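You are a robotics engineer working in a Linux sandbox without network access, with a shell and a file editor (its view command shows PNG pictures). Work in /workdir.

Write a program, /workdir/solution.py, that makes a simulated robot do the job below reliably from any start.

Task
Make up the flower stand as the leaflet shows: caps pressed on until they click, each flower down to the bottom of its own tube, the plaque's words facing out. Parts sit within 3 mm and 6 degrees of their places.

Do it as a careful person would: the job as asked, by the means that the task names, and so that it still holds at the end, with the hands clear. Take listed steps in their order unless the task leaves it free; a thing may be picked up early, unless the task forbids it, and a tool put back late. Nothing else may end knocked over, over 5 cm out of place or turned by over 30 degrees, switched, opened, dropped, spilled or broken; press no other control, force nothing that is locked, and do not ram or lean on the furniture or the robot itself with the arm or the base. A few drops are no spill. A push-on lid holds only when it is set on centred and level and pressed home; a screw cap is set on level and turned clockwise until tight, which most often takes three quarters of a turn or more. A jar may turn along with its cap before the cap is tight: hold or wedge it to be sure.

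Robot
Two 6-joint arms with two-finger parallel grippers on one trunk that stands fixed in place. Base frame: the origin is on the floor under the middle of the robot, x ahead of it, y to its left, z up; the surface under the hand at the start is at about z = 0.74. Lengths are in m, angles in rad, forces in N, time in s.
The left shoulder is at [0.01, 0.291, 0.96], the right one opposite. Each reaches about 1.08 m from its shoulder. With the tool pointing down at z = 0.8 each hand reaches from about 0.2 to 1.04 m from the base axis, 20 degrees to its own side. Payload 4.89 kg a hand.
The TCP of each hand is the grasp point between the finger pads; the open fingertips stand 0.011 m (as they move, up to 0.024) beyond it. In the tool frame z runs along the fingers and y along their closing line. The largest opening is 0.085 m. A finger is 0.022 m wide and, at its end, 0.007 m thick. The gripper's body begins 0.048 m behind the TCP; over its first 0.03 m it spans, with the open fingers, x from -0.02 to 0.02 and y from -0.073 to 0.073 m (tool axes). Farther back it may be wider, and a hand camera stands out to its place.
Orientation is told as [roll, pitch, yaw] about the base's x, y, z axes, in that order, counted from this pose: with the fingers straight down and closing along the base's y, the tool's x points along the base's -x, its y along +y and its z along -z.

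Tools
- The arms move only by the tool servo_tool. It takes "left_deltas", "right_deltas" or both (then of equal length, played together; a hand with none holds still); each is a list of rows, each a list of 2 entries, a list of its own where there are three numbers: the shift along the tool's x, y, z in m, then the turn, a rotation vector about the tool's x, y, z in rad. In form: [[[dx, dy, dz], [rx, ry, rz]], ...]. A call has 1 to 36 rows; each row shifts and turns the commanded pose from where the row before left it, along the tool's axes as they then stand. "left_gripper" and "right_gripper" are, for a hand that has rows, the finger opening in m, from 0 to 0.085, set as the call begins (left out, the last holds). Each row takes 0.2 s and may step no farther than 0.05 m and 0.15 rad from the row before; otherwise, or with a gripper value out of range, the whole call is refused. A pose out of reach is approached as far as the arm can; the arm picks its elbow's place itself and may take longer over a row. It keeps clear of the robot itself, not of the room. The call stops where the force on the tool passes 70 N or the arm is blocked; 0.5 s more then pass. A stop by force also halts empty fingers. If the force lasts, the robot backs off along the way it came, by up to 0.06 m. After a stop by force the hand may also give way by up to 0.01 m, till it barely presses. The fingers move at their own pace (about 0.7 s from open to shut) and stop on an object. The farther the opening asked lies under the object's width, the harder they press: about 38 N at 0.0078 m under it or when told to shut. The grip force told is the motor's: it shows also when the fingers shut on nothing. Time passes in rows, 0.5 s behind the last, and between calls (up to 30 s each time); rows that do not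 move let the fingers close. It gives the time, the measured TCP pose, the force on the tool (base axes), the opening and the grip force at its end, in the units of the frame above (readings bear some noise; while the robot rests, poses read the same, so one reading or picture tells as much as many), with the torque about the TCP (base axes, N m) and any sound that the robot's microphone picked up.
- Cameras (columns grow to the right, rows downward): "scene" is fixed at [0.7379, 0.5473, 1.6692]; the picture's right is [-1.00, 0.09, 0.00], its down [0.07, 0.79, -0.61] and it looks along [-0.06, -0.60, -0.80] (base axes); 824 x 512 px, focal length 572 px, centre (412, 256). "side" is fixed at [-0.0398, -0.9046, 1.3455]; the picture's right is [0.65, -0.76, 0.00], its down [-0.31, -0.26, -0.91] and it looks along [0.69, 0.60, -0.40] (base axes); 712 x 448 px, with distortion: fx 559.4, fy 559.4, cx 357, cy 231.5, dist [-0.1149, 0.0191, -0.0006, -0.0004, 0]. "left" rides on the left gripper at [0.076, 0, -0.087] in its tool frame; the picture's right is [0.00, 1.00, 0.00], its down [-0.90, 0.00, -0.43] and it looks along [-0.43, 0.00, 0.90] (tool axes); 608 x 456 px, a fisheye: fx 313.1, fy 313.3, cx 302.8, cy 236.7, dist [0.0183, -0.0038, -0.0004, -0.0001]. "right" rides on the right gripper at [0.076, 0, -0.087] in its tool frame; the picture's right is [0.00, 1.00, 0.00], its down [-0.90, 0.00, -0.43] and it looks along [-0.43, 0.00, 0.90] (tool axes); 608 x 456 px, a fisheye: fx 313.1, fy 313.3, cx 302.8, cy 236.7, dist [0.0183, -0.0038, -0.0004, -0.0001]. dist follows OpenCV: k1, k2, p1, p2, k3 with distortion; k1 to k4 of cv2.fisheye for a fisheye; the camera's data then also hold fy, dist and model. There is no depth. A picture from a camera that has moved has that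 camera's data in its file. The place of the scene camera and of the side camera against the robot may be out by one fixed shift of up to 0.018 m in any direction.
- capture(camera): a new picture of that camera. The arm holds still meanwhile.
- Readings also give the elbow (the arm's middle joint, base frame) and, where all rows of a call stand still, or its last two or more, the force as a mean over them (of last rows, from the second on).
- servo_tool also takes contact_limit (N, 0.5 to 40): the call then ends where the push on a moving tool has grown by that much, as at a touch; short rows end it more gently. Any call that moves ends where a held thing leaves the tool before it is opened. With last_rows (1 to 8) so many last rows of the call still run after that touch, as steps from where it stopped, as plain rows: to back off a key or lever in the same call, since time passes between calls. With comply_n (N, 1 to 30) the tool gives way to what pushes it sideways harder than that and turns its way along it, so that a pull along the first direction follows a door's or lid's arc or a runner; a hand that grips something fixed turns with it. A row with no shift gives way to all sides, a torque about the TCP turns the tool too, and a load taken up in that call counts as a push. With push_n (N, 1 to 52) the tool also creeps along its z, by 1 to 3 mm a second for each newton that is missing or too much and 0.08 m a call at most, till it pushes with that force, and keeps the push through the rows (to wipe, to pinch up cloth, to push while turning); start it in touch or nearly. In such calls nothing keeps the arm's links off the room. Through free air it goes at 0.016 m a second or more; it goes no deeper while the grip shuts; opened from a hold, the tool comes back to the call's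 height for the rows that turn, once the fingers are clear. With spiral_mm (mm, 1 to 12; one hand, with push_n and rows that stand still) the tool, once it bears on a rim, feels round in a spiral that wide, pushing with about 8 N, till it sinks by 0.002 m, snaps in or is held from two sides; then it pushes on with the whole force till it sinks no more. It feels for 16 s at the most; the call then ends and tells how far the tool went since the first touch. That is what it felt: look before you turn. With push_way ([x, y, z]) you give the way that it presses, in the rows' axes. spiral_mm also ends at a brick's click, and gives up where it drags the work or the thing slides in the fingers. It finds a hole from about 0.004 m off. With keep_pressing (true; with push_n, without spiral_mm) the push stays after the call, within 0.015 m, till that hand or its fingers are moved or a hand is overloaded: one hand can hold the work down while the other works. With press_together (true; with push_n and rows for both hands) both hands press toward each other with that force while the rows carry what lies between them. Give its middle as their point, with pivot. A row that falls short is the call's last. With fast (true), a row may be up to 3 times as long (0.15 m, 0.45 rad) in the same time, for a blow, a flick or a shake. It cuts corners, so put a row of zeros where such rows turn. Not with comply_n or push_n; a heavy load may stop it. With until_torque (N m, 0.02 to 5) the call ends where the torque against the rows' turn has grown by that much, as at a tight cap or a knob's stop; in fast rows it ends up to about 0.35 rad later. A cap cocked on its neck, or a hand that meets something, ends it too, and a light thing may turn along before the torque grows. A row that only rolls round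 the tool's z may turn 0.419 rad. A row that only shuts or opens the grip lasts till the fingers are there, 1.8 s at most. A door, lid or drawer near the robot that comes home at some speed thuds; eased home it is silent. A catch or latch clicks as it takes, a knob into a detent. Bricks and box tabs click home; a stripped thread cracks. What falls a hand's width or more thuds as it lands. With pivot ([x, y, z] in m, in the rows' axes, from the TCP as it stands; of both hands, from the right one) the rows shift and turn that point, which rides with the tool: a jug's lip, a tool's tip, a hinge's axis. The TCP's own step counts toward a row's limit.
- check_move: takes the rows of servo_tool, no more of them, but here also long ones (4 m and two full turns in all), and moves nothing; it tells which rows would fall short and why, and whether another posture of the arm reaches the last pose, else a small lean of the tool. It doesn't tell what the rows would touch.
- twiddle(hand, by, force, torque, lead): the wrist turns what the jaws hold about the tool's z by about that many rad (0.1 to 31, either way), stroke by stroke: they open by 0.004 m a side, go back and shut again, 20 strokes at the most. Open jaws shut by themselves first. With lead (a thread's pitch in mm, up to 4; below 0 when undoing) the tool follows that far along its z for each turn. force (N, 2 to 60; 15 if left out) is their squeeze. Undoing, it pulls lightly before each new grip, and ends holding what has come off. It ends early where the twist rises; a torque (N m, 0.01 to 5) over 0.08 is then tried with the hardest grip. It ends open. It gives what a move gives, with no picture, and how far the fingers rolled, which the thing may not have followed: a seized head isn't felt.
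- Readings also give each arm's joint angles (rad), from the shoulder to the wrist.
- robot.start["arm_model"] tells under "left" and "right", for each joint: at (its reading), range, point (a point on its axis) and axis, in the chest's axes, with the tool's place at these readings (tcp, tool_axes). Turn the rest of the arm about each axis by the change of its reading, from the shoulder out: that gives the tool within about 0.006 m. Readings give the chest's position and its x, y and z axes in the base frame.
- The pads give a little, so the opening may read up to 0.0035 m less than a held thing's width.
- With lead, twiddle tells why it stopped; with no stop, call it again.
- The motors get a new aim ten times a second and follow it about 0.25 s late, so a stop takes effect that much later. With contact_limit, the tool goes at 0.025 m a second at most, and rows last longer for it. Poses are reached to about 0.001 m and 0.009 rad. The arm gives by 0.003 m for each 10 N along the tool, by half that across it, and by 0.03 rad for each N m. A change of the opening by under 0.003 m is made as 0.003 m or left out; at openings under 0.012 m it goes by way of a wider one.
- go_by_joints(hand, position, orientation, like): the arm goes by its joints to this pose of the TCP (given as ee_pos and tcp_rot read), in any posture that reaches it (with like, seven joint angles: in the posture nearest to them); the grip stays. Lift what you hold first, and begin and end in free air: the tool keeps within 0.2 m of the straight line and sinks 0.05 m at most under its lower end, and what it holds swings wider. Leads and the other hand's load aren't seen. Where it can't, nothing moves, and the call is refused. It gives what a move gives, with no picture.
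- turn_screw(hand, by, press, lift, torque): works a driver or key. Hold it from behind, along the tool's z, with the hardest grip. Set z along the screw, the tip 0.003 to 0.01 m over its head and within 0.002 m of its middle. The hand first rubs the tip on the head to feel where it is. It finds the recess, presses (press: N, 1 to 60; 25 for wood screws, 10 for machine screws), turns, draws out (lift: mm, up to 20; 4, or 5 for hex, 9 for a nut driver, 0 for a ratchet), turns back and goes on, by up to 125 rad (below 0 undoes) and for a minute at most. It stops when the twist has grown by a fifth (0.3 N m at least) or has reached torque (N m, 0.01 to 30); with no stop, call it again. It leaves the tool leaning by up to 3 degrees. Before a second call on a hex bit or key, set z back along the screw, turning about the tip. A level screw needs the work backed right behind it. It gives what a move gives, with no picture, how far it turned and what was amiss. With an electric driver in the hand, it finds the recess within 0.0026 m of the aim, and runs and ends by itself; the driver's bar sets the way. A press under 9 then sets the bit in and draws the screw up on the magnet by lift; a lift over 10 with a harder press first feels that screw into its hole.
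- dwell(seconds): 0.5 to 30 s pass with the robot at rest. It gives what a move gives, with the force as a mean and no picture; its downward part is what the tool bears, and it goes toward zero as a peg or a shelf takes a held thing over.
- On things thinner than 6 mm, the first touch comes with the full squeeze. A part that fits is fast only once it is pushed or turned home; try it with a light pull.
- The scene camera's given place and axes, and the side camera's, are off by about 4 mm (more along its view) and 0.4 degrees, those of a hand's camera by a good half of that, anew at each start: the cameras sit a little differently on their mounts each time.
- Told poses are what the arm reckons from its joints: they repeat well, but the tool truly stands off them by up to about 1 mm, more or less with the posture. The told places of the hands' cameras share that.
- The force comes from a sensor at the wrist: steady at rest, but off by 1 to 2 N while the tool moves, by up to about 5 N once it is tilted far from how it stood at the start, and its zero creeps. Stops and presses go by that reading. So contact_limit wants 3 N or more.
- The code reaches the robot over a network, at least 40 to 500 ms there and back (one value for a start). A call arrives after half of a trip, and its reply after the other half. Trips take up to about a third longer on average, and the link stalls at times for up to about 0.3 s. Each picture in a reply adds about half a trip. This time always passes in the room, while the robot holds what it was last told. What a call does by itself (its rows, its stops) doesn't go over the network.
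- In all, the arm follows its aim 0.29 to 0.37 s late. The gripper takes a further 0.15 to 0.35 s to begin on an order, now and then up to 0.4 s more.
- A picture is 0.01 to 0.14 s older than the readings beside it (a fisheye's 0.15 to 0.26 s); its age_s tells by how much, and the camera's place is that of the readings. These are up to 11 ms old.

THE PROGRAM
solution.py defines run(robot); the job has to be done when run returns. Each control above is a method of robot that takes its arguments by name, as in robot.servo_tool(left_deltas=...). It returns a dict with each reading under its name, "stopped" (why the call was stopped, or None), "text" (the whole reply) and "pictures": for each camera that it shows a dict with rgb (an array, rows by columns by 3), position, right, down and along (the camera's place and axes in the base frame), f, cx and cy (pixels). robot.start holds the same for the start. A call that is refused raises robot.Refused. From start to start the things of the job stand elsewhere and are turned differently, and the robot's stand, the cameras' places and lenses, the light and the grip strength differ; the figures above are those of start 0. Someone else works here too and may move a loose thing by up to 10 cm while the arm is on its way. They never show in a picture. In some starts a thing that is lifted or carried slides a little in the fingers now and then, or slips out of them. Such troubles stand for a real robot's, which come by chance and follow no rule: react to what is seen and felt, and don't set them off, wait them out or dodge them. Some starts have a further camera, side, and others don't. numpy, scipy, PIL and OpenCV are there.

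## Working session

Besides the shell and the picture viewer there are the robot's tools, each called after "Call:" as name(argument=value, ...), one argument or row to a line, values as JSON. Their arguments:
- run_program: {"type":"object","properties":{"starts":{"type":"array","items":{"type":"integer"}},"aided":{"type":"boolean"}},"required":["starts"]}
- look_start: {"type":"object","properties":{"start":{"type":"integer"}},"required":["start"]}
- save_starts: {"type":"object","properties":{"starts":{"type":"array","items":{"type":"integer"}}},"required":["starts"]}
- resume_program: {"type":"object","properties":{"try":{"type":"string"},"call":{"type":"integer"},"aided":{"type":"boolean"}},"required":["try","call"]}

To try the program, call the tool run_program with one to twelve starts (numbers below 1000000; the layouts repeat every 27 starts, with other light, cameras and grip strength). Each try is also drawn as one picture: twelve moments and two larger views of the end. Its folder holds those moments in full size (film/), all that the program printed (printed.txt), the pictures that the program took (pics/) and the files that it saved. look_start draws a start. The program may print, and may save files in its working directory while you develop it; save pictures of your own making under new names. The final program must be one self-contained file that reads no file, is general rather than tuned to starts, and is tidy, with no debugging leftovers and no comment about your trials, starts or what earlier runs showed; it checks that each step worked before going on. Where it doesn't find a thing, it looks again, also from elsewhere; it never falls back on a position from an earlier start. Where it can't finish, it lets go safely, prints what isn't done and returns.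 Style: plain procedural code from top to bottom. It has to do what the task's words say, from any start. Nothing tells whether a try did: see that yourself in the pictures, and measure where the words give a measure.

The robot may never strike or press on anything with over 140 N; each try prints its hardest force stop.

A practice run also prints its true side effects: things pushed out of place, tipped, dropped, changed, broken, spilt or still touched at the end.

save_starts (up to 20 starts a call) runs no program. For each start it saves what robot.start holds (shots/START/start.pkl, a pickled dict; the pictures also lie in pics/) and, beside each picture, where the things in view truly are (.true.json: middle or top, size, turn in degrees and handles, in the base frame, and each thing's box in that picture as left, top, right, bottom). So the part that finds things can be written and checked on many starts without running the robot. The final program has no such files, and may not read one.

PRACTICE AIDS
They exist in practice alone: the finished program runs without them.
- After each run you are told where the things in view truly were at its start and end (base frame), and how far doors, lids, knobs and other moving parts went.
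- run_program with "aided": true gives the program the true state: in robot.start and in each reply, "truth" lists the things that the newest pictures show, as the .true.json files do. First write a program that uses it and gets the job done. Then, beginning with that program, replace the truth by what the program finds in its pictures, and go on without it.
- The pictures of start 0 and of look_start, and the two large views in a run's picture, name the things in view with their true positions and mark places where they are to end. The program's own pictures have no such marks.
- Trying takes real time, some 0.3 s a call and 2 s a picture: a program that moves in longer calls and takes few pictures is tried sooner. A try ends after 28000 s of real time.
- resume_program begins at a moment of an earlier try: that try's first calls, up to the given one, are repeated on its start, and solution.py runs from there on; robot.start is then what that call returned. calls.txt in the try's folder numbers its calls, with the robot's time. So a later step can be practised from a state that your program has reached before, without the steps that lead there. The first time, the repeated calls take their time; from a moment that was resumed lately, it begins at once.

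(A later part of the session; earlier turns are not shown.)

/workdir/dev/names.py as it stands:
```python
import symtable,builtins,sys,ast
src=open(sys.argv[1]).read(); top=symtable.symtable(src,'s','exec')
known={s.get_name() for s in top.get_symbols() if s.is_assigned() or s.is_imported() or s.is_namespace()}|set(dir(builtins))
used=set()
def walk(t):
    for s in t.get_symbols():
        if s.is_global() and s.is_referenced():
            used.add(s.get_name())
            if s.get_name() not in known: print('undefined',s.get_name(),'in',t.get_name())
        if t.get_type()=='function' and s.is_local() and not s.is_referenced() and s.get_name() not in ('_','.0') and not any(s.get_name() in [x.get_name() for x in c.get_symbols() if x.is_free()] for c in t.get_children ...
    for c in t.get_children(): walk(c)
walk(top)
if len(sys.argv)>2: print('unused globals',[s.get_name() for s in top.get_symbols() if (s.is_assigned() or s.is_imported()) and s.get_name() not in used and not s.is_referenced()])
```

```bash
cd /workdir; ls; wc -l src/*.py; cat dev/build.sh; grep -v "  base \[" runs/054_start257/log.txt | sed 's/  */ /g' | cut -c1-150 | tail -150
```

```text
dev
pics
runs
shots
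solution.py
src
start0
truth.py
   191 src/a_geometry.py
   103 src/b_models.py
   238 src/c_camera.py
   228 src/d_survey.py
   344 src/e_motion.py
   243 src/f_stock.py
   254 src/g_plan.py
   779 src/h_handle.py
  2380 total
# sh dev/build.sh [final | RUN CALL]
cd /workdir; cat src/*.py > solution.py
[ "$1" = final ] || cat dev/debug.py >> solution.py
[ -n "$2" ] && echo "_RESUME = ('$1', $2)" >> solution.py
python dev/names.py solution.py; python -c "import solution" ; rm -rf __pycache__
242 grip 18.4 29.0
243 put 0 0
245 mate 0.7 [0.3, 0.1]
247 mate 0.57 [0.4, 0.2]
248 measure 0.76 [ 0.2 0.2 -0.5] [-0.5 -9.8 0. ]
249 lower True 1.4 [-0.7, -0.6, 1.8] 30.0
250 press True [-0.7, -1.1, 3.0]
252 seated [(0.93), (0.49), (0.42)] [ 0.3 0. -0. ] 0.2
253 FILL 10 cap call 1095 t 2046
254 look cap [(0.92)] [0.5 3.8]
255 plan left 0.06 [0.652 0.354 0.767] 1 0.055 [0. 0. 1.]
256 there 72 0.85
257 grip 18.4 28.7
258 put 0 0
260 mate 0.65 [0.8, 0.4]
262 mate 0.5 [0.8, 0.7]
263 measure 0.74 [0.2 0.1 3.6] [ 0.1 -0. -0. ]
264 lower True 1.1 [-1.0, -0.5, 2.6] 30.4
265 press True [-2.6, 0.1, 26.3]
267 seated [(0.9), (0.9), (0.35)] [0.7 0.1 0.1] 0.1
268 FILL 11 cap call 1135 t 2104
269 look cap [(0.91)] [0.4 6.8]
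270 plan left 0.19 [0.91 0.245 0.768] 15 0.055 [0. 0. 1.]
271 there 72 0.82
272 grip 19.2 29.0
273 put 15 0
275 mate 0.76 [0.3, 0.4]
277 mate 0.51 [0.2, -0.0]
278 measure 0.81 [-0.5 0.4 0.7] [-0.7 -8.6 0. ]
279 lower True 1.2 [-0.9, 0.3, 3.1] 31.2
280 press False [-1.3, -0.2, 22.3]
282 seated [(0.87), (0.88), (0.21)] [0.5 0.3 1.4] 0.3
283 press 25 True -17.5
284 short 3.2 2 [-3.1, 2.3, 0.9]
286 seated [(0.94), (0.28), (0.21)] [0.5 0.2 0.2] 0.1
287 FILL 12 gerbera call 1191 t 2195
288 look gerbera [(0.98)] [1.7 5.6]
289 plan right 2.29 [ 0.598 -0.445 0.774] 25 0.029 [0. 0. 1.]
290 there 74 0.94
291 grip 4.8 4.2
292 put 55 34
294 mate 0.92 [0.2, -0.7]
295 measure 0.87 [-1.2 0.2 0.5] [-1.1 28.6 0. ]
297 mate 0.94 [0.3, -0.6]
298 measure 0.82 [ 0.1 -0.1 0.1] [ 0.5 -0. 0. ]
299 lower False 33.0 [3.6, -2.2, 3.9] 4.8
300 bloom 1 0.62 -3.0
302 bloom 1 0.73 -5.0
303 FILL 13 rose call 1232 t 2261
304 look rose [(0.97)] [ 1.6 12.9]
305 plan right 1.96 [ 0.74 -0.479 0.772] 23 0.029 [0. 0. 1.]
306 there 72 0.94
307 grip 4.8 4.3
308 put 60 14
310 mate 0.9 [0.3, -1.4]
311 measure 0.92 [ 1.6 -0.2 0.9] [-1.2 4.3 0. ]
313 mate 0.88 [0.0, -1.5]
314 measure 0.9 [ 0.2 0.3 -0.8] [-0. 0.1 0. ]
315 lower False 14.0 [3.3, -1.8, 4.4] 4.8
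316 bloom 1 0.87 -2.0
318 bloom 1 0.88 -1.0
319 FILL 14 daisy call 1275 t 2332
320 look daisy [(0.96)] [1.4 3.4]
321 plan right 1.6 [ 0.73 -0.654 0.774] 23 0.029 [0. 0. 1.]
322 there 92 0.95
323 grip 4.8 4.1
324 put 60 0
326 mate 0.83 [-0.3, -0.8]
327 measure 0.91 [0.5 0.3 0.6] [-0.1 11.2 -0. ]
329 mate 0.87 [-0.3, -0.9]
330 measure 0.91 [-0. -0.3 2.5] [ 1.6 -3.6 0. ]
331 lower True 4.7 [4.0, -2.0, 3.0] 4.8
333 bloom 1 0.73 0.0
334 FILL 15 carnation call 1319 t 2408
335 TROUBLE no loose carnation was found
336 short 3.4 8 [-0.6, -0.7, 1.3]
337 base found 0.93
338 block 0.89
339 missing ['carnation']
340 short 3.6 5 [1.3, -1.3, 2.7]
341 short 3.0 7 [-4.5, 0.7, 3.5]
342 base found 0.91
343 block 0.75
344 missing ['carnation']
345 FILL 15 carnation call 1399 t 2572
346 TROUBLE no loose carnation was found
347 base found 0.92
348 block 0.87
349 missing ['carnation']
350 base found 0.92
351 block 0.77
352 missing ['carnation']
353 FILL 15 carnation call 1467 t 2709
354 TROUBLE no loose carnation was found
355 base found 0.92
356 block 0.92
357 missing ['carnation']
358 short 3.6 5 [-0.8, -0.5, 1.6]
359 short 3.2 6 [1.6, 0.0, 1.0]
360 base found 0.92
361 block 0.77
362 missing []
363 FILL 15 carnation call 1538 t 2848
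364 head -14.9 [-5. 54. 88.] [9.4 0.7]
365 TROUBLE no way to take hold of the carnation
366 base found 0.93
367 block 0.91
368 missing ['carnation']
369 short 3.0 6 [-0.3, 0.3, 0.8]
370 base found 0.91
371 block 0.77
372 missing ['carnation']
373 FILL 15 carnation call 1608 t 2990
374 TROUBLE no loose carnation was found
375 base found 0.9
376 block 0.88
377 missing ['carnation']
378 short 4.6 4 [-1.1, -0.5, 1.8]
379 base found 0.91
380 block 0.74
381 missing ['carnation']
382 FILL 15 carnation call 1677 t 3129
383 TROUBLE no loose carnation was found
384 base found 0.92
385 block 0.89
386 missing ['carnation']
387 short 3.3 7 [1.1, -1.6, 3.2]
388 short 3.0 6 [1.0, -0.2, 1.1]
389 base found 0.91
390 block 0.75
391 missing []
392 FILL 15 carnation call 1747 t 3270
393 head 7.4 [ 73. 61. 122.] [6.3 2.7]
394 look carnation [(0.94)] [ 6. 37.7]
395 head 8.1 [ 74. 64. 124.] [6.5 2.2]
396 short 3.1 3 [0.0, -1.9, 5.0]
397 drawn [-0.031 -0.051 -0.003] 22.4
398 short 3.2 3 [1.5, -0.3, 0.5]
399 base found 0.91
400 block 0.89
401 missing ['carnation']
402 short 4.5 3 [-0.7, -0.7, 1.9]
403 base found 0.93
404 block 0.76
405 missing []
406 look carnation [(0.97)] [ 1.9 11.5]
407 plan right 2.3 [ 1.072 -0.3 0.832] 58 0.019 [0. 0. 1.]
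408 look carnation [(0.02)] [0.2 6.9]
409 TROUBLE the carnation is not where it was seen
410 Not done: carnation
```

View /workdir/runs/054_start257/film.png

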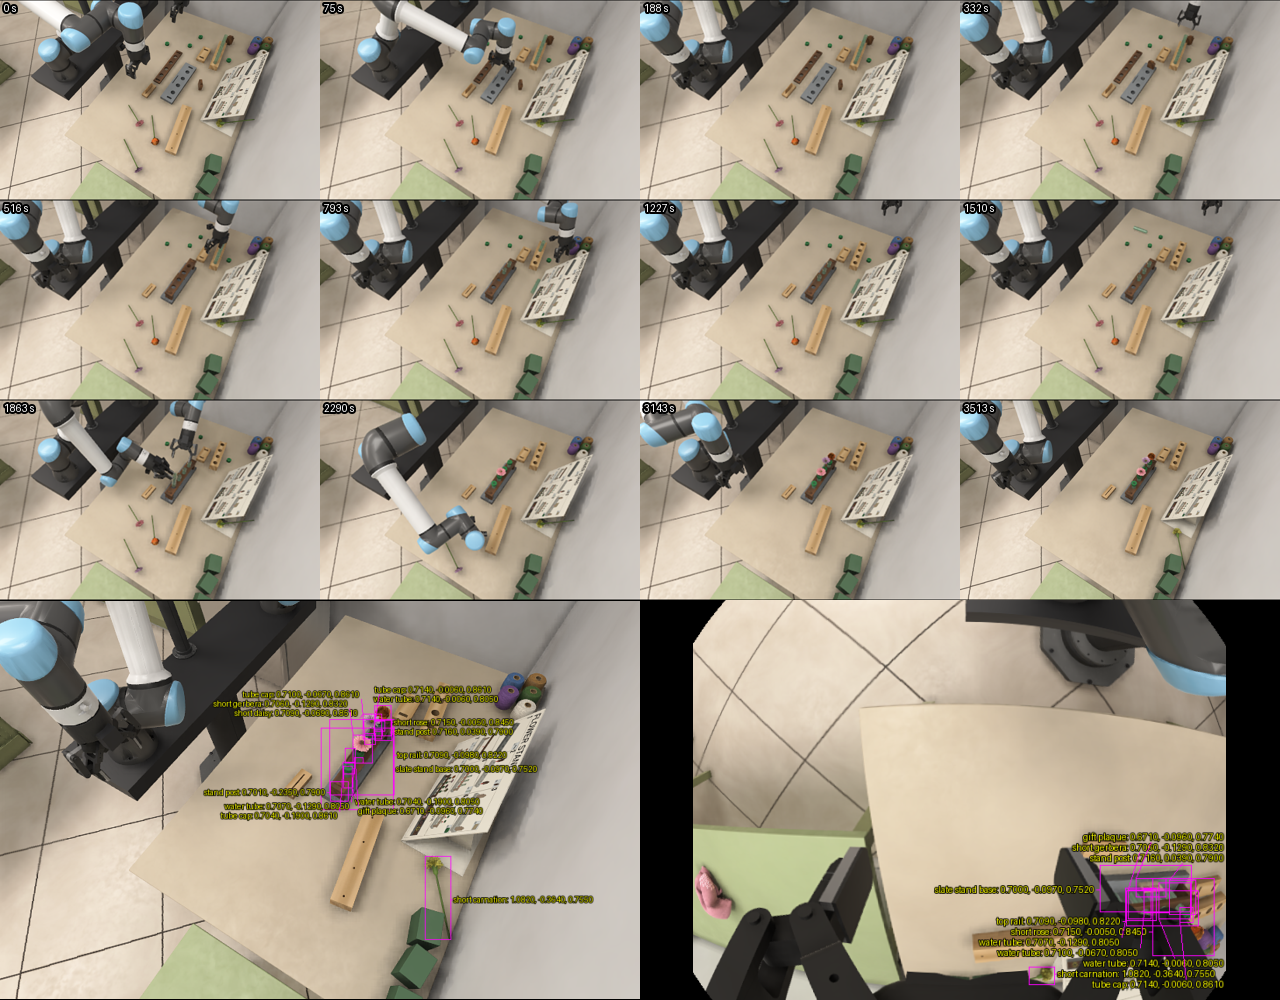

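```bash
cd /workdir; cat src/a_geometry.py src/b_models.py src/c_camera.py
```

```text
"""Makes up the flower stand: posts, plaque, top rail, tubes, caps and flowers."""
import itertools
import math

import cv2
import numpy as np
from numpy.linalg import inv
from scipy import ndimage
from scipy.spatial import cKDTree
from scipy.spatial.transform import Rotation

HANDS = ('left', 'right')
OTHER = {'left': 'right', 'right': 'left'}
SIDE = {'left': 1.0, 'right': -1.0}
TABLE = 0.74
WIDE = 0.085
EX, EY, UP = np.eye(3)
DOWNWARD = np.diag([-1.0, 1.0, -1.0, 1.0])
S = {}


class Trouble(Exception):
    """A step did not work; it may be tried again."""


# ------------------------------------------------------------------ geometry

def shift(x=0.0, y=0.0, z=0.0):
    T = np.eye(4)
    T[:3, 3] = x, y, z
    return T


def turn(x=0.0, y=0.0, z=0.0):
    T = np.eye(4)
    T[:3, :3] = cv2.Rodrigues(np.array([x, y, z], float))[0]
    return T


def small(v):
    return shift(*v[:3]) @ turn(*v[3:])


def apply(T, points):
    return np.asarray(points) @ T[:3, :3].T + T[:3, 3]


def rotvec(T):
    return Rotation.from_matrix(T[:3, :3]).as_rotvec()


def norm(v):
    return np.linalg.norm(v, axis=-1)


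def unit(v):
    v = np.asarray(v, float)
    return v / (norm(v)[..., None] + 1e-12)


def wrap(a):
    return (a + np.pi) % (2 * np.pi) - np.pi


def angle(a, b):
    return math.atan2(norm(np.cross(a, b)), np.dot(a, b))


def swing(a, b):
    """The least turn that brings direction a to direction b."""
    return turn(*unit(np.cross(a, b)) * angle(a, b))


def frame(origin, z, y):
    """The pose at origin with its z along z and its y as near to y as may be."""
    z = unit(z)
    x = np.cross(y, z)
    x = unit(x if norm(x) > 1e-6 else np.cross(np.roll(y, 1), z))
    T = shift(*origin)
    T[:3, :3] = np.column_stack([x, np.cross(z, x), z])
    return T


def placed(T, origin):
    return shift(*(origin - T[:3, 3])) @ T


def at_height(T, z):
    return shift(z=z - T[2, 3]) @ T


def apart(A, B):
    """Distance and angle between two poses."""
    return norm(A[:3, 3] - B[:3, 3]), norm(rotvec(inv(A) @ B))


def tool_pose(p, yaw=0.0, lean=0.0):
    """Tool pose at p. With lean > 0 the fingers point that far towards the heading yaw."""
    return shift(*p) @ turn(z=yaw) @ turn(y=-lean) @ DOWNWARD


def box(centre, size):
    return np.array([np.subtract(centre, np.divide(size, 2)), np.add(centre, np.divide(size, 2))])


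def box_distance(points, boxes):
    """Signed distance from each point to the nearest box."""
    d = np.abs(points[:, None] - boxes.mean(1)) - (boxes[:, 1] - boxes[:, 0]) / 2
    return (norm(np.maximum(d, 0)) + np.minimum(d.max(2), 0)).min(1)


def box_points(boxes, pitch, skin=True):
    """A lattice of points on the boxes' surfaces, or throughout them."""
    out = []
    for low, high in boxes:
        axes = [np.linspace(a, b, math.ceil((b - a) / pitch) + 1) for a, b in zip(low, high)]
        p = np.stack(np.meshgrid(*axes), -1).reshape(-1, 3)
        out.append(p[((p == low) | (p == high)).any(1)] if skin else p)
    return np.vstack(out)


def first_hit(eye, points, solids):
    """At what share of the way from the eye to each point the first solid is met. A solid is a pose with its boxes."""
    out = np.ones(len(points))
    for T, boxes in solids:
        start = apply(inv(T), eye)
        way = apply(inv(T), points) - start
        t = (boxes - start)[None] / (way[:, None, None] + 1e-12)
        enter, leave = t.min(2).max(2), t.max(2).min(2)
        out = np.minimum(out, np.where((enter < leave) & (leave > 0), enter, 1).min(1))
    return out


def hidden(eye, points, solids):
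    return first_hit(eye, points, solids) < 1


# ------------------------------------------------------------------ the robot's shape

def fingertip(opening):
    """How far the fingertips stand beyond the TCP."""
    return math.sqrt(0.0575 ** 2 - (opening / 2 - 0.0055) ** 2) - 0.033


def hand_boxes(opening):
    """Boxes in the tool frame: in pairs round the fingers, from their tips back; then round the gripper's body and its camera."""
    h, t = opening / 2, fingertip(opening)
    finger = np.array([[(-0.011, h, t - 0.012), (0.011, h + 0.009, t)],
                       [(-0.011, h, t - 0.038), (0.011, h + 0.016, t - 0.012)],
                       [(-0.0135, h + 0.002, t - 0.05), (0.0135, h + 0.031, t - 0.036)],
                       [(-0.0145, h / 2, t - 0.072), (0.0145, h / 2 + 0.048, t - 0.048)],
                       [(-0.0195, h / 2, t - 0.072), (0.0195, h + 0.02, t - 0.048)]])
    body = np.array([[(-0.02, -0.07, -0.11), (0.02, 0.07, -0.05)],
                     [(-0.038, -0.04, -0.16), (0.038, 0.04, -0.075)],
                     [(0.04, -0.025, -0.13), (0.108, 0.025, -0.072)]])
    return np.vstack([*np.stack([finger, np.sort(finger * (1, -1, 1), axis=1)], 1), body])


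def arm_solution(hand, T):
    """Joint angles, spare reach and the corners of the arm's links at a tool pose."""
    side, z = SIDE[hand], T[:3, 2]
    root = np.array([0.06, 0.42 * side, 0.96])
    w = T[:3, 3] - 0.242 * z - root
    heading = math.atan2(w[1], w[0]) + side * math.asin(0.134 / max(math.hypot(w[0], w[1]), 0.14))
    u = np.array([math.cos(heading), math.sin(heading), 0.0])
    n = np.array([-u[1], u[0], 0.0])
    a = unit([-z[2] * n[1], z[2] * n[0], z[0] * n[1] - z[1] * n[0]])
    wrist = w - 0.1 * a
    r, h = wrist @ u, wrist[2]
    elbow = math.acos(min(1.0, max(-1.0, (r * r + h * h - 0.425 ** 2 - 0.392 ** 2) / (2 * 0.425 * 0.392))))
    shoulder = math.atan2(r, h) - math.atan2(0.392 * math.sin(elbow), 0.425 + 0.392 * math.cos(elbow))
    pitch = shoulder + elbow + math.atan2(a[2], a @ u)
    bend = math.acos(min(1.0, max(-1.0, side * (z @ n))))
    roll = math.atan2(a @ T[:3, 1], -a @ T[:3, 0])
    middle = 0.425 * (math.sin(shoulder) * u + math.cos(shoulder) * UP)
    links = root + np.array([w + 0.09 * z, w, wrist, r * u + h * UP, middle, middle - 0.134 * side * n, -0.134 * side * n])
    return np.array([heading, shoulder, elbow, pitch, bend, roll]), 0.817 - math.hypot(r, h), links


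def ease(hand, T):
    """How well the arm reaches a pose: 1 for easily, 0 or less for not at all."""
    (heading, _, elbow, pitch, bend, roll), spare, links = arm_solution(hand, T)
    off_trunk = math.hypot(max(abs(links[5, 0]) - 0.2, 0.0), max(SIDE[hand] * links[5, 1], 0.0))
    return min(1.0, (spare - 0.012) / 0.06, (2.6 - elbow) / 0.3, (pitch + 1.0) / 0.3, (bend - 0.56) / 0.15, (2.79 - bend) / 0.3,
               (2.95 - abs(roll)) / 0.2, (SIDE[hand] * heading + 1.25) / 0.2, (off_trunk - 0.11) / 0.03)


def arm_points(hand, T):
    """Points along the middle of the arm's links, from the wrist to the shoulder."""
    links = arm_solution(hand, T)[2]
    return np.vstack([np.linspace(a, b, n) for a, b, n in zip(links, links[1:], (3, 4, 4, 10, 3, 8))])


# ------------------------------------------------------------------ the parts' shapes
# A row of edges holds a point, the edge's direction and the normals of the two faces that meet there.

def line_edges(a, b, n1, n2, pitch):
    count = max(2, round(norm(b - a) / pitch))
    share = np.linspace(0.0, 1.0, count) * 0.9 + 0.05 if count > 4 else np.linspace(0.25, 0.75, count)
    return np.hstack([a + share[:, None] * (b - a), np.tile(np.r_[unit(b - a), n1, n2], (count, 1))])


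def box_edges(corners, pitch=0.004):
    centre, half, out = corners.mean(0), np.diag(corners[1] - corners[0]) / 2, []
    for k, s, t in itertools.product(range(3), (-1, 1), (-1, 1)):
        a, b = s * half[k - 1], t * half[k - 2]
        out.append(line_edges(centre + a + b - half[k], centre + a + b + half[k], unit(a), unit(b), pitch))
    return np.vstack(out)


def rim_edges(centre, radius, facing, outward, count=24):
    a = (np.arange(count) + 0.5) * 2 * np.pi / count
    radial = np.stack([np.cos(a), np.sin(a), 0 * a], 1)
    return np.hstack([centre + radius * radial, np.cross(UP, radial), np.tile(facing * UP, (count, 1)), outward * radial])


def slot_edges(centre, size, facing):
    half, out = np.diag([size[0], size[1], 0.0]) / 2, []
    for k, s in itertools.product((0, 1), (-1, 1)):
        middle = centre + s * half[k]
        out.append(line_edges(middle - half[1 - k], middle + half[1 - k], facing * UP, -s * unit(half[k]), 0.004))
    return np.vstack(out)


def hole_edges(y, z, facing):
    """The row of four round holes between two mortises that base and rail share."""
    return np.vstack([rim_edges((x, y, z), 0.0135, facing, -1) for x in SOCKETS]
                     + [slot_edges((x, y, z), (0.0112, 0.0312), facing) for x in MORTISES])


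def shape(colour, boxes, edges=(), holes=(), barrel=None, flips=()):
    """A part's model. A barrel is (radius, low end, high end) round z; flips are the turns that leave it alike."""
    boxes = np.array(boxes)
    edges = np.vstack([np.zeros((0, 12)), *edges] + ([] if barrel else [box_edges(b) for b in boxes]))
    holes = np.vstack([np.zeros((0, 12)), *holes])
    skin = box_points(boxes, 0.012 if colour == 'paper' else 0.005)
    alike = [np.eye(4)] + [turn(*np.pi * axis) for axis in flips]
    if barrel:
        skin[:, :2] *= 1.12 * np.abs(skin[:, :2]).max(1, keepdims=True) / (norm(skin[:, :2])[:, None] + 1e-9)
        alike = [turn(z=a) for a in np.arange(24) * np.pi / 12]
    return dict(colour=colour, boxes=boxes, edges=edges, holes=holes, barrel=barrel, skin=skin, alike=alike)


def flower_shape(stem, neck, length, width):
    """Stem, calyx and head. The origin is the stem's tip; z runs up the stem."""
    boxes = [box((0, 0, (low + high) / 2), (size, size, high - low))
             for low, high, size in ((0, stem, 0.005), (stem, neck, 0.011), (neck, length, 0.9 * width))]
    return shape('stem', boxes, [rim_edges((0, 0, 0), 0.0027, -1, 1, 8)], barrel=(0.0027, 0.0, stem))


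SOCKETS = (-0.093, -0.031, 0.031, 0.093)
MORTISES = (-0.137, 0.137)
ROW, SLOT = 0.008, -0.030
WORDS = np.linspace((-0.024, -0.0015, 0.008), (0.024, -0.0015, 0.008), 16)
FLOWERS = {'rose': (0.136, 0.148, 0.184, 0.045), 'daisy': (0.175, 0.183, 0.196, 0.052),
           'gerbera': (0.142, 0.148, 0.159, 0.055), 'carnation': (0.163, 0.18, 0.219, 0.051)}
SHAPES = {
    'base': shape('slate', [box((0, 0, -0.012), (0.32, 0.084, 0.024))],
                  holes=[hole_edges(ROW, 0, 1), slot_edges((0, SLOT, 0), (0.0712, 0.0042), 1)]),
    'rail': shape('walnut', [box((0, 0, 0), (0.31, 0.048, 0.012))],
                  holes=[hole_edges(0, 0.006, 1), hole_edges(0, -0.006, -1)], flips=(EX, EY, UP)),
    'post': shape('walnut', [box((0, 0, 0), (0.018, 0.048, 0.0514)), box((0, 0, 0), (0.01, 0.03, 0.0794))], flips=(EX, EY, UP)),
    'plaque': shape('warm', [box((0, 0, 0), (0.07, 0.003, 0.052))]),
    'words': shape('ink', [box((0, 0, 0), (0.07, 0.003, 0.052))]),
    'holder': shape('warm', [box((0, 0, 0), (0.07, 0.003, 0.052)), box((0, 0, -0.022), (0.1, 0.04, 0.02))]),
    'block': shape('warm', [box((0, 0, -0.022), (0.1, 0.04, 0.02))]),
    'leaflet': shape('paper', [box((0, 0.002, 0), (0.42, 0.004, 0.314))]),
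    'backdrop': shape('paper', [box((0, 0.105, 0.03), (0.254, 0.14, 0.06)), box((0, 0.11, 0.09), (0.254, 0.08, 0.06)),
                                box((0, 0.115, 0.145), (0.254, 0.03, 0.05)), box((0, 0.238, 0.25), (1.7, 0.001, 0.5))]),
    'tube': shape('glass', [box((0, 0, 0), (0.022, 0.022, 0.115))], [rim_edges((0, 0, 0.0575), 0.0125, 1, 1)],
                  barrel=(0.0125, -0.045, 0.0575)),
    'tint': shape('glass', [box((0, 0, 0), (0.022, 0.022, 0.115))],
                  [rim_edges((0, 0, 0.0575), 0.0125, 1, 1), rim_edges((0, 0, -0.058), 0.0105, -1, 1, 16)], barrel=(0.0106, -0.055, 0.052)),
    'cap': shape('rubber', [box((0, 0, 0), (0.028, 0.028, 0.014))],
                 [rim_edges((0, 0, z), 0.0155, np.sign(z), 1, 36) for z in (-0.007, 0.007)],
                 [rim_edges((0, 0, 0.007), 0.006, 1, -1, 12)], barrel=(0.0155, -0.007, 0.007)),
    **{name: flower_shape(*sizes) for name, sizes in FLOWERS.items()}}

PARTS = ('rail', 'post', 'plaque', 'tube', 'cap', *FLOWERS)

# The slots in the order of work: the part, where its origin ends in the base's frame, and how far it goes in.
HOLE_DEPTH, TUBE_TOP, FLOWER_DEPTH = 0.016, 0.099, 0.1155
SLOTS = ([('post', (x, ROW, 0.0257), 0.0148) for x in MORTISES]
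         + [('plaque', (0, SLOT, 0.026 - HOLE_DEPTH), HOLE_DEPTH), ('rail', (0, ROW, 0.0574), 0.0148)]
         + [('tube', (x, ROW, TUBE_TOP - 0.0575), 0.0634 + HOLE_DEPTH) for x in SOCKETS]
         + [('cap', (x, ROW, TUBE_TOP - 0.002), 0.009) for x in SOCKETS]
         + sorted([(name, (x, ROW, TUBE_TOP + 0.005 - FLOWER_DEPTH), FLOWER_DEPTH) for name, x in zip(FLOWERS, SOCKETS)],
                  key=lambda entry: FLOWERS[entry[0]][2]))

# The room that the stand takes up, in the base's frame.
ENVELOPE = np.array([box((0, ROW, 0.1), (0.32, 0.05, 0.2)), box((0, SLOT, 0.05), (0.08, 0.02, 0.1))])

# Shut jaws would crush a stem. These openings, 5 mm or more apart, are reached exactly and keep the squeeze light.
STEM_GRIP = (0.010, 0.0047)


# ------------------------------------------------------------------ pictures

MOUNT = frame((0.0757, 0, -0.0875), (-0.43, 0, 0.9028), -EX)

# Colours by their difference from the table's: hue in degrees, strength, and the log of brightness.
COLOURS = {'table': ((-181, 181), (0.0, 0.06), (-1.2, 9)),
           'paper': ((-155, -100), (0.045, 0.115), (-0.05, 9)),
           'slate': ((-150, -108), (0.145, 0.28), (-2.5, 0.2)),
           'grey': ((-165, -95), (0.0, 0.28), (-1.2, 9)),
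           'walnut': ((-20, 54), (0.07, 0.55), (-2.2, -0.2)),
           'warm': ((35, 80), (0.06, 0.55), (-0.9, 9)),
           'glass': ((72, 181), (0.06, 0.33), (-0.7, 0.3)),
           'lime': ((122, 150), (0.14, 0.25), (-0.4, 0.5)),
           'rubber': ((145, 170), (0.55, 9), (-2.2, 9)),
           'stem': ((104, 134), (0.17, 0.9), (-1.6, 0.1)),
           'rose': ((30, 62), (0.55, 9), (-2.2, 9)),
           'daisy': ((-64, -40), (0.18, 0.58), (-2.2, 9)),
           'gerbera': ((-34, 2), (0.25, 9), (-2.2, 9)),
           'carnation': ((84, 103), (0.35, 9), (-2.2, 9)),
           'ink': ((-50, 5), (0.055, 0.2), (-0.45, 9)),
           'usable': ((-181, 181), (0.0, 99), (-99, 99))}
BIT = {name: 1 << k for k, name in enumerate(COLOURS)}


def camera_pose(view):
    return view['tool'] @ S['mount'][view['hand']] @ MOUNT


def project(view, points):
    """Pixels of base-frame points in a fisheye view."""
    x, y, z = np.moveaxis(apply(inv(camera_pose(view)).astype(points.dtype), points), -1, 0)
    f, fy, cx, cy, k = view['lens']
    r = np.sqrt(x * x + y * y) + 1e-9
    t = np.arctan2(r, z)
    q = np.minimum(t * t, 2.5)
    s = t * (1 + q * (k[0] + q * (k[1] + q * (k[2] + q * k[3])))) / r
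    return np.stack([cx + f * x * s, cy + fy * y * s], -1)


def sample(image, uv, smooth=True):
    """The image's values at pixels; zero outside."""
    flat = uv.reshape(-1, 2).astype(np.float32)
    grid = np.pad(flat, ((0, 512 - len(flat) % 512), (0, 0))).reshape(-1, 512, 2)
    out = cv2.remap(image, grid, None, cv2.INTER_LINEAR if smooth else cv2.INTER_NEAREST)
    return out.reshape((-1,) + image.shape[2:])[:len(flat)].reshape(uv.shape[:-1] + image.shape[2:])


def light_at(view, uv):
    """The light at pixels, as a share of the table's."""
    return sample(view['light'], uv) * np.float32(1 / 2000)


def shows(view, colour, points):
    return sample(view['colours'], project(view, points), False) & BIT[colour] > 0


def coarse_rays(view):
    """The directions of every fourth pixel in the base frame, and their angles off the camera's axis."""
    f, fy, cx, cy, k = view['lens']
    rows, columns = view['rgb'].shape[:2]
    x, y = np.meshgrid((np.arange(1.5, columns, 4) - cx) / f, (np.arange(1.5, rows, 4) - cy) / fy)
    r = t = np.hypot(x, y) + 1e-9
    for _ in range(4):
        t = r / np.polyval([*k[::-1], 1], t * t)
    return np.stack([x / r * np.sin(t), y / r * np.sin(t), np.cos(t)], -1) @ camera_pose(view)[:3, :3].T, t


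def table_colour(view, logs, on_table):
    """The log colour of the table in this view: the commonest colour there, near what it was before."""
    values = logs[on_table]
    tint = values[:, [0, 2]] - values[:, [1]]
    known = S['tints'][view['hand']]
    centre = np.median(known, 0) if known else np.median(values, 0)
    for radius in (0.04, 0.025):
        near = norm(tint - (centre[[0, 2]] - centre[1])) < radius
        if near.sum() < 300:
            return centre
        centre = np.median(values[near], 0)
    known.append(centre)
    return centre


def make_view(hand, picture, tool, solids):
    """A picture with its pose and each pixel's colours. The solids are the robot's parts that may hide things."""
    rgb = np.asarray(picture['rgb'])
    view = dict(hand=hand, tool=tool, rgb=rgb,
                lens=(picture['f'], picture['fy'], picture['cx'], picture['cy'], [float(k) for k in picture['dist']]))
    rays, off_axis = coarse_rays(view)
    eye = camera_pose(view)[:3, 3]
    covered = hidden(eye, eye + rays.reshape(-1, 3), solids).reshape(off_axis.shape)
    free = cv2.erode(np.uint8(~covered & (off_axis < 1.08)), np.ones((3, 3))) > 0
    logs = np.log(cv2.GaussianBlur(rgb.astype(np.float32), (0, 0), 0.7) + 2)
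    floor = eye + rays * ((TABLE - eye[2]) / np.minimum(rays[..., 2:], -1e-3))
    on_table = free & (np.abs(floor[..., 0] - 0.6) < 0.3) & (np.abs(floor[..., 1]) < 0.6)
    view['table'] = table_colour(view, logs[2::4, 2::4], on_table)
    view['light'] = np.uint16(np.minimum(2000 * (rgb / np.exp(view['table'])) ** 2.2, 65535))
    red, green, blue = np.moveaxis(logs - view['table'].astype(np.float32), -1, 0)
    measures = np.degrees(np.arctan2(green - blue, red - green)), np.hypot(green - blue, red - green), green
    view['colours'] = np.zeros(rgb.shape[:2], np.uint16)
    for name, bounds in COLOURS.items():
        inside = np.logical_and.reduce([(m >= low) & (m < high) for m, (low, high) in zip(measures, bounds)])
        view['colours'] |= inside * np.uint16(BIT[name])
    view['colours'] *= cv2.resize(np.uint8(free), rgb.shape[1::-1], interpolation=cv2.INTER_NEAREST)
    lime = colour_mask(view, 'lime')
    patches = ndimage.label(lime)[0]
    side_table = np.isin(patches, np.unique(patches[cv2.erode(lime, np.ones((45, 45))) > 0]))
    view['colours'][side_table] = BIT['table'] | BIT['usable']
    return view


def colour_mask(view, colour):
    return np.uint8(view['colours'] & BIT[colour] > 0)


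# ------------------------------------------------------------------ fitting a shape to pictures

def outline(model, eye, with_holes):
    """The edges that show from an eye point, all in the part's frame, and which of them bound the part."""
    edges, holes = model['edges'], model['holes']
    rows = [edges, holes[(np.sum(holes[:, 6:9] * unit(eye - holes[:, :3]), 1) > 0.2) & with_holes]]
    if model['barrel']:
        radius, low, high = model['barrel']
        towards = unit(eye * (1, 1, 0))
        lean = min(radius / (norm(eye[:2]) + 1e-9), 1.0)
        for s in (-1, 1):
            n = lean * towards + s * math.sqrt(1 - lean * lean) * np.cross(UP, towards)
            rows.append(line_edges(radius * n + low * UP, radius * n + high * UP, unit(n + towards), unit(n - towards), 0.004))
    rows = np.vstack(rows)
    sight = unit(eye - rows[:, :3])
    first, second = np.sum(rows[:, 6:9] * sight, 1) > 0, np.sum(rows[:, 9:] * sight, 1) > 0
    keep = (first | second) & (norm(np.cross(rows[:, 3:6], sight)) > 0.25)
    if not model['barrel']:
        keep &= ~hidden(eye, rows[:, :3], [(np.eye(4), model['boxes'] + [[2e-4], [-2e-4]])])
    return rows[keep], (first != second)[keep]


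def find_edges(view, model, T, reach, by_colour, solids):
    """Looks across each edge of the posed model for the picture's edge.

    Gives rows of: the model's point, the way across, the offset found along it, a pixel's size there (zero if
    no edge was found) and whether the edge bounds the part.
    """
    eye = camera_pose(view)[:3, 3]
    if model is SHAPES['tube'] and abs(unit(eye - T[:3, 3]) @ T[:3, 2]) < 0.7:
        model = SHAPES['tint']
    rows, bounding = outline(model, apply(inv(T), eye), not by_colour)
    points, along, outward = apply(T, rows[:, :3]), rows[:, 3:6] @ T[:3, :3].T, (rows[:, 6:9] + rows[:, 9:]) @ T[:3, :3].T
    uv = project(view, points)
    keep = (sample(colour_mask(view, 'usable'), uv, False) > 0) & ~hidden(eye, points, solids) & (bounding | (not by_colour))
    keep &= (uv.min(1) > reach + 3) & ((view['rgb'].shape[1::-1] - uv).min(1) > reach + 3)
    tinted = (rows[:, 2] < 0.055) & (model is SHAPES['tint'])
    keep &= bounding | ~tinted
    points, along, outward, uv, bounding, tinted = (a[keep] for a in (points, along, outward, uv, bounding, tinted))
    if not len(points):
        return np.zeros((0, 9))
    across = unit(np.cross(along, points - eye))
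    across *= np.where(np.sum(across * outward, 1) < 0, -1, 1)[:, None]
    step = project(view, points + 1e-4 * across) - uv
    pixel = 1e-4 / norm(step)
    s = np.arange(-reach - 2, reach + 2.1, 1 / 3)
    spots = (uv[:, None, None] + s[:, None, None] * unit(step)[:, None, None]
             + np.array([-1.2, 0, 1.2])[:, None] * unit(project(view, points + 1e-4 * along) - uv)[:, None, None])
    if by_colour:
        profile = sample(colour_mask(view, model['colour']) * 255, spots).mean(2) / 255
        slope, least = -3 * ndimage.gaussian_filter1d(profile, 4, axis=1, order=1), 0.15
    else:
        light = light_at(view, spots).mean(2)
        profile = light / (2.2 * (light.mean((1, 2), keepdims=True) + 0.01) ** 0.55)
        profile = profile @ np.array([[1 / 3, 2, 0], [1 / 3, -2, -2], [1 / 3, 0, 2]])
        slope, least = 3 * norm(ndimage.gaussian_filter1d(profile, 2.5, axis=1, order=1)), 0.018
        green = np.log(light[tinted] + 0.01) @ (-0.5, 1, -0.5)  # from the side, glass shows by its tint alone
        slope[tinted] = -1.5 * ndimage.gaussian_filter1d(green, 3.5, axis=1, order=1)
    left, middle, right, s = slope[:, 4:-6], slope[:, 5:-5], slope[:, 6:-4], s[5:-5]
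    peaks = (middle > least) & (middle >= left) & (middle > right) & (middle > 0.3 * middle.max(1, keepdims=True))
    best = np.argmax(peaks * np.sqrt(np.abs(middle)) * np.exp(-(s / reach) ** 2), 1)
    left, middle, right, found = (a[np.arange(len(best)), best] for a in (left, middle, right, peaks))
    offset = s[best] + (left - right) / np.minimum(left - 2 * middle + right, -1e-9) / 6
    return np.column_stack([points, across, offset * found * pixel, pixel * found, bounding])


def lever(T, rows):
    """How the edges move across themselves as the pose T shifts and turns along its own axes."""
    across = rows[:, 3:6] @ T[:3, :3]
    return np.hstack([across, np.cross(apply(inv(T), rows[:, :3]), across)])


def solve(J, rows, drift, sigma, reach):
    """The step that best explains the edges' offsets, heeding outliers little and the guess by its sigma."""
    found = rows[:, 7] > 0
    J, offsets = J[found] / rows[found, 7:8], rows[found, 6] / rows[found, 7]
    step, sigma = np.zeros(len(sigma)), np.asarray(sigma)
    for scale in np.geomspace(reach, reach / 4, 6):
        weight = 1 / (1 + ((offsets - J @ step) / scale) ** 2) ** 2 / max(1.0, reach / 3) ** 2
        step = np.linalg.solve(J.T @ (J * weight[:, None]) + np.diag(sigma ** -2.0), J.T @ (weight * offsets) - drift / sigma ** 2)
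    return step


def fit(kind, guess, views, sigma, rough=(), fine=(3, 2, 1.5), solids=()):
    """Fits a part's pose to the views, first by its colour and then by the pictures' edges.

    Gives the pose and the share of the part's outline that the pictures bear out.
    """
    model, T = SHAPES[kind], guess
    for by_colour, reach in [(True, r) for r in rough] + [(False, r) for r in fine]:
        rows = np.vstack([find_edges(view, model, T, reach, by_colour, solids) for view in views])
        drift = inv(guess) @ T
        T = T @ small(solve(lever(T, rows), rows, np.r_[drift[:3, 3], rotvec(drift)], sigma, reach))
    met = np.abs(rows[:, 6]) < 0.7 * reach * rows[:, 7]
    support = met[rows[:, 8] > 0].sum() / (rows[:, 8].sum() + 5)
    if kind in ('base', 'rail', 'tube'):  # only ends and holes tell where a long part is along its length
        crosswise = met[np.abs(apply(inv(T), rows[:, :3])[:, 2]) > 0.055 if kind == 'tube' else np.abs(rows[:, 3:6] @ T[:3, 0]) > 0.7]
        support = (support + (crosswise.sum() + 5 * support) / (len(crosswise) + 5)) / 2
    return T, support


def calibrate(views, base):
    """Finds how the cameras sit on the hands from views of the base, and the base's pose with it."""
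    base = at_height(base, TABLE + 0.024)
    sigma = np.r_[[0.05, 0.05, 0.0002, 0.001, 0.001, 0.5], np.tile([0.002] * 3 + [0.004] * 3 + [0.001] * 3, 2)]
    total, slack = np.zeros(len(sigma)), {hand: np.zeros(3) for hand in HANDS}
    for reach in (8, 6, 4, 3, 2, 1.5):
        J, found = [], []
        for view in views:
            rows = find_edges(view, SHAPES['base'], shift(*slack[view['hand']]) @ base, reach, False, ())
            first = 6 + 9 * HANDS.index(view['hand'])
            J.append(np.zeros((len(rows), len(sigma))))
            J[-1][:, :6] = lever(base, rows)
            J[-1][:, first:first + 9] = np.hstack([-lever(view['tool'] @ S['mount'][view['hand']] @ MOUNT, rows), rows[:, 3:6]])
            found.append(rows)
        step = solve(np.vstack(J), np.vstack(found), total, sigma, reach)
        total += step
        base = base @ small(step[:6])
        for hand, change in zip(HANDS, step[6:].reshape(2, 9)):
            S['mount'][hand] = S['mount'][hand] @ MOUNT @ small(change[:6]) @ inv(MOUNT)
            slack[hand] += change[6:]
    return base
```

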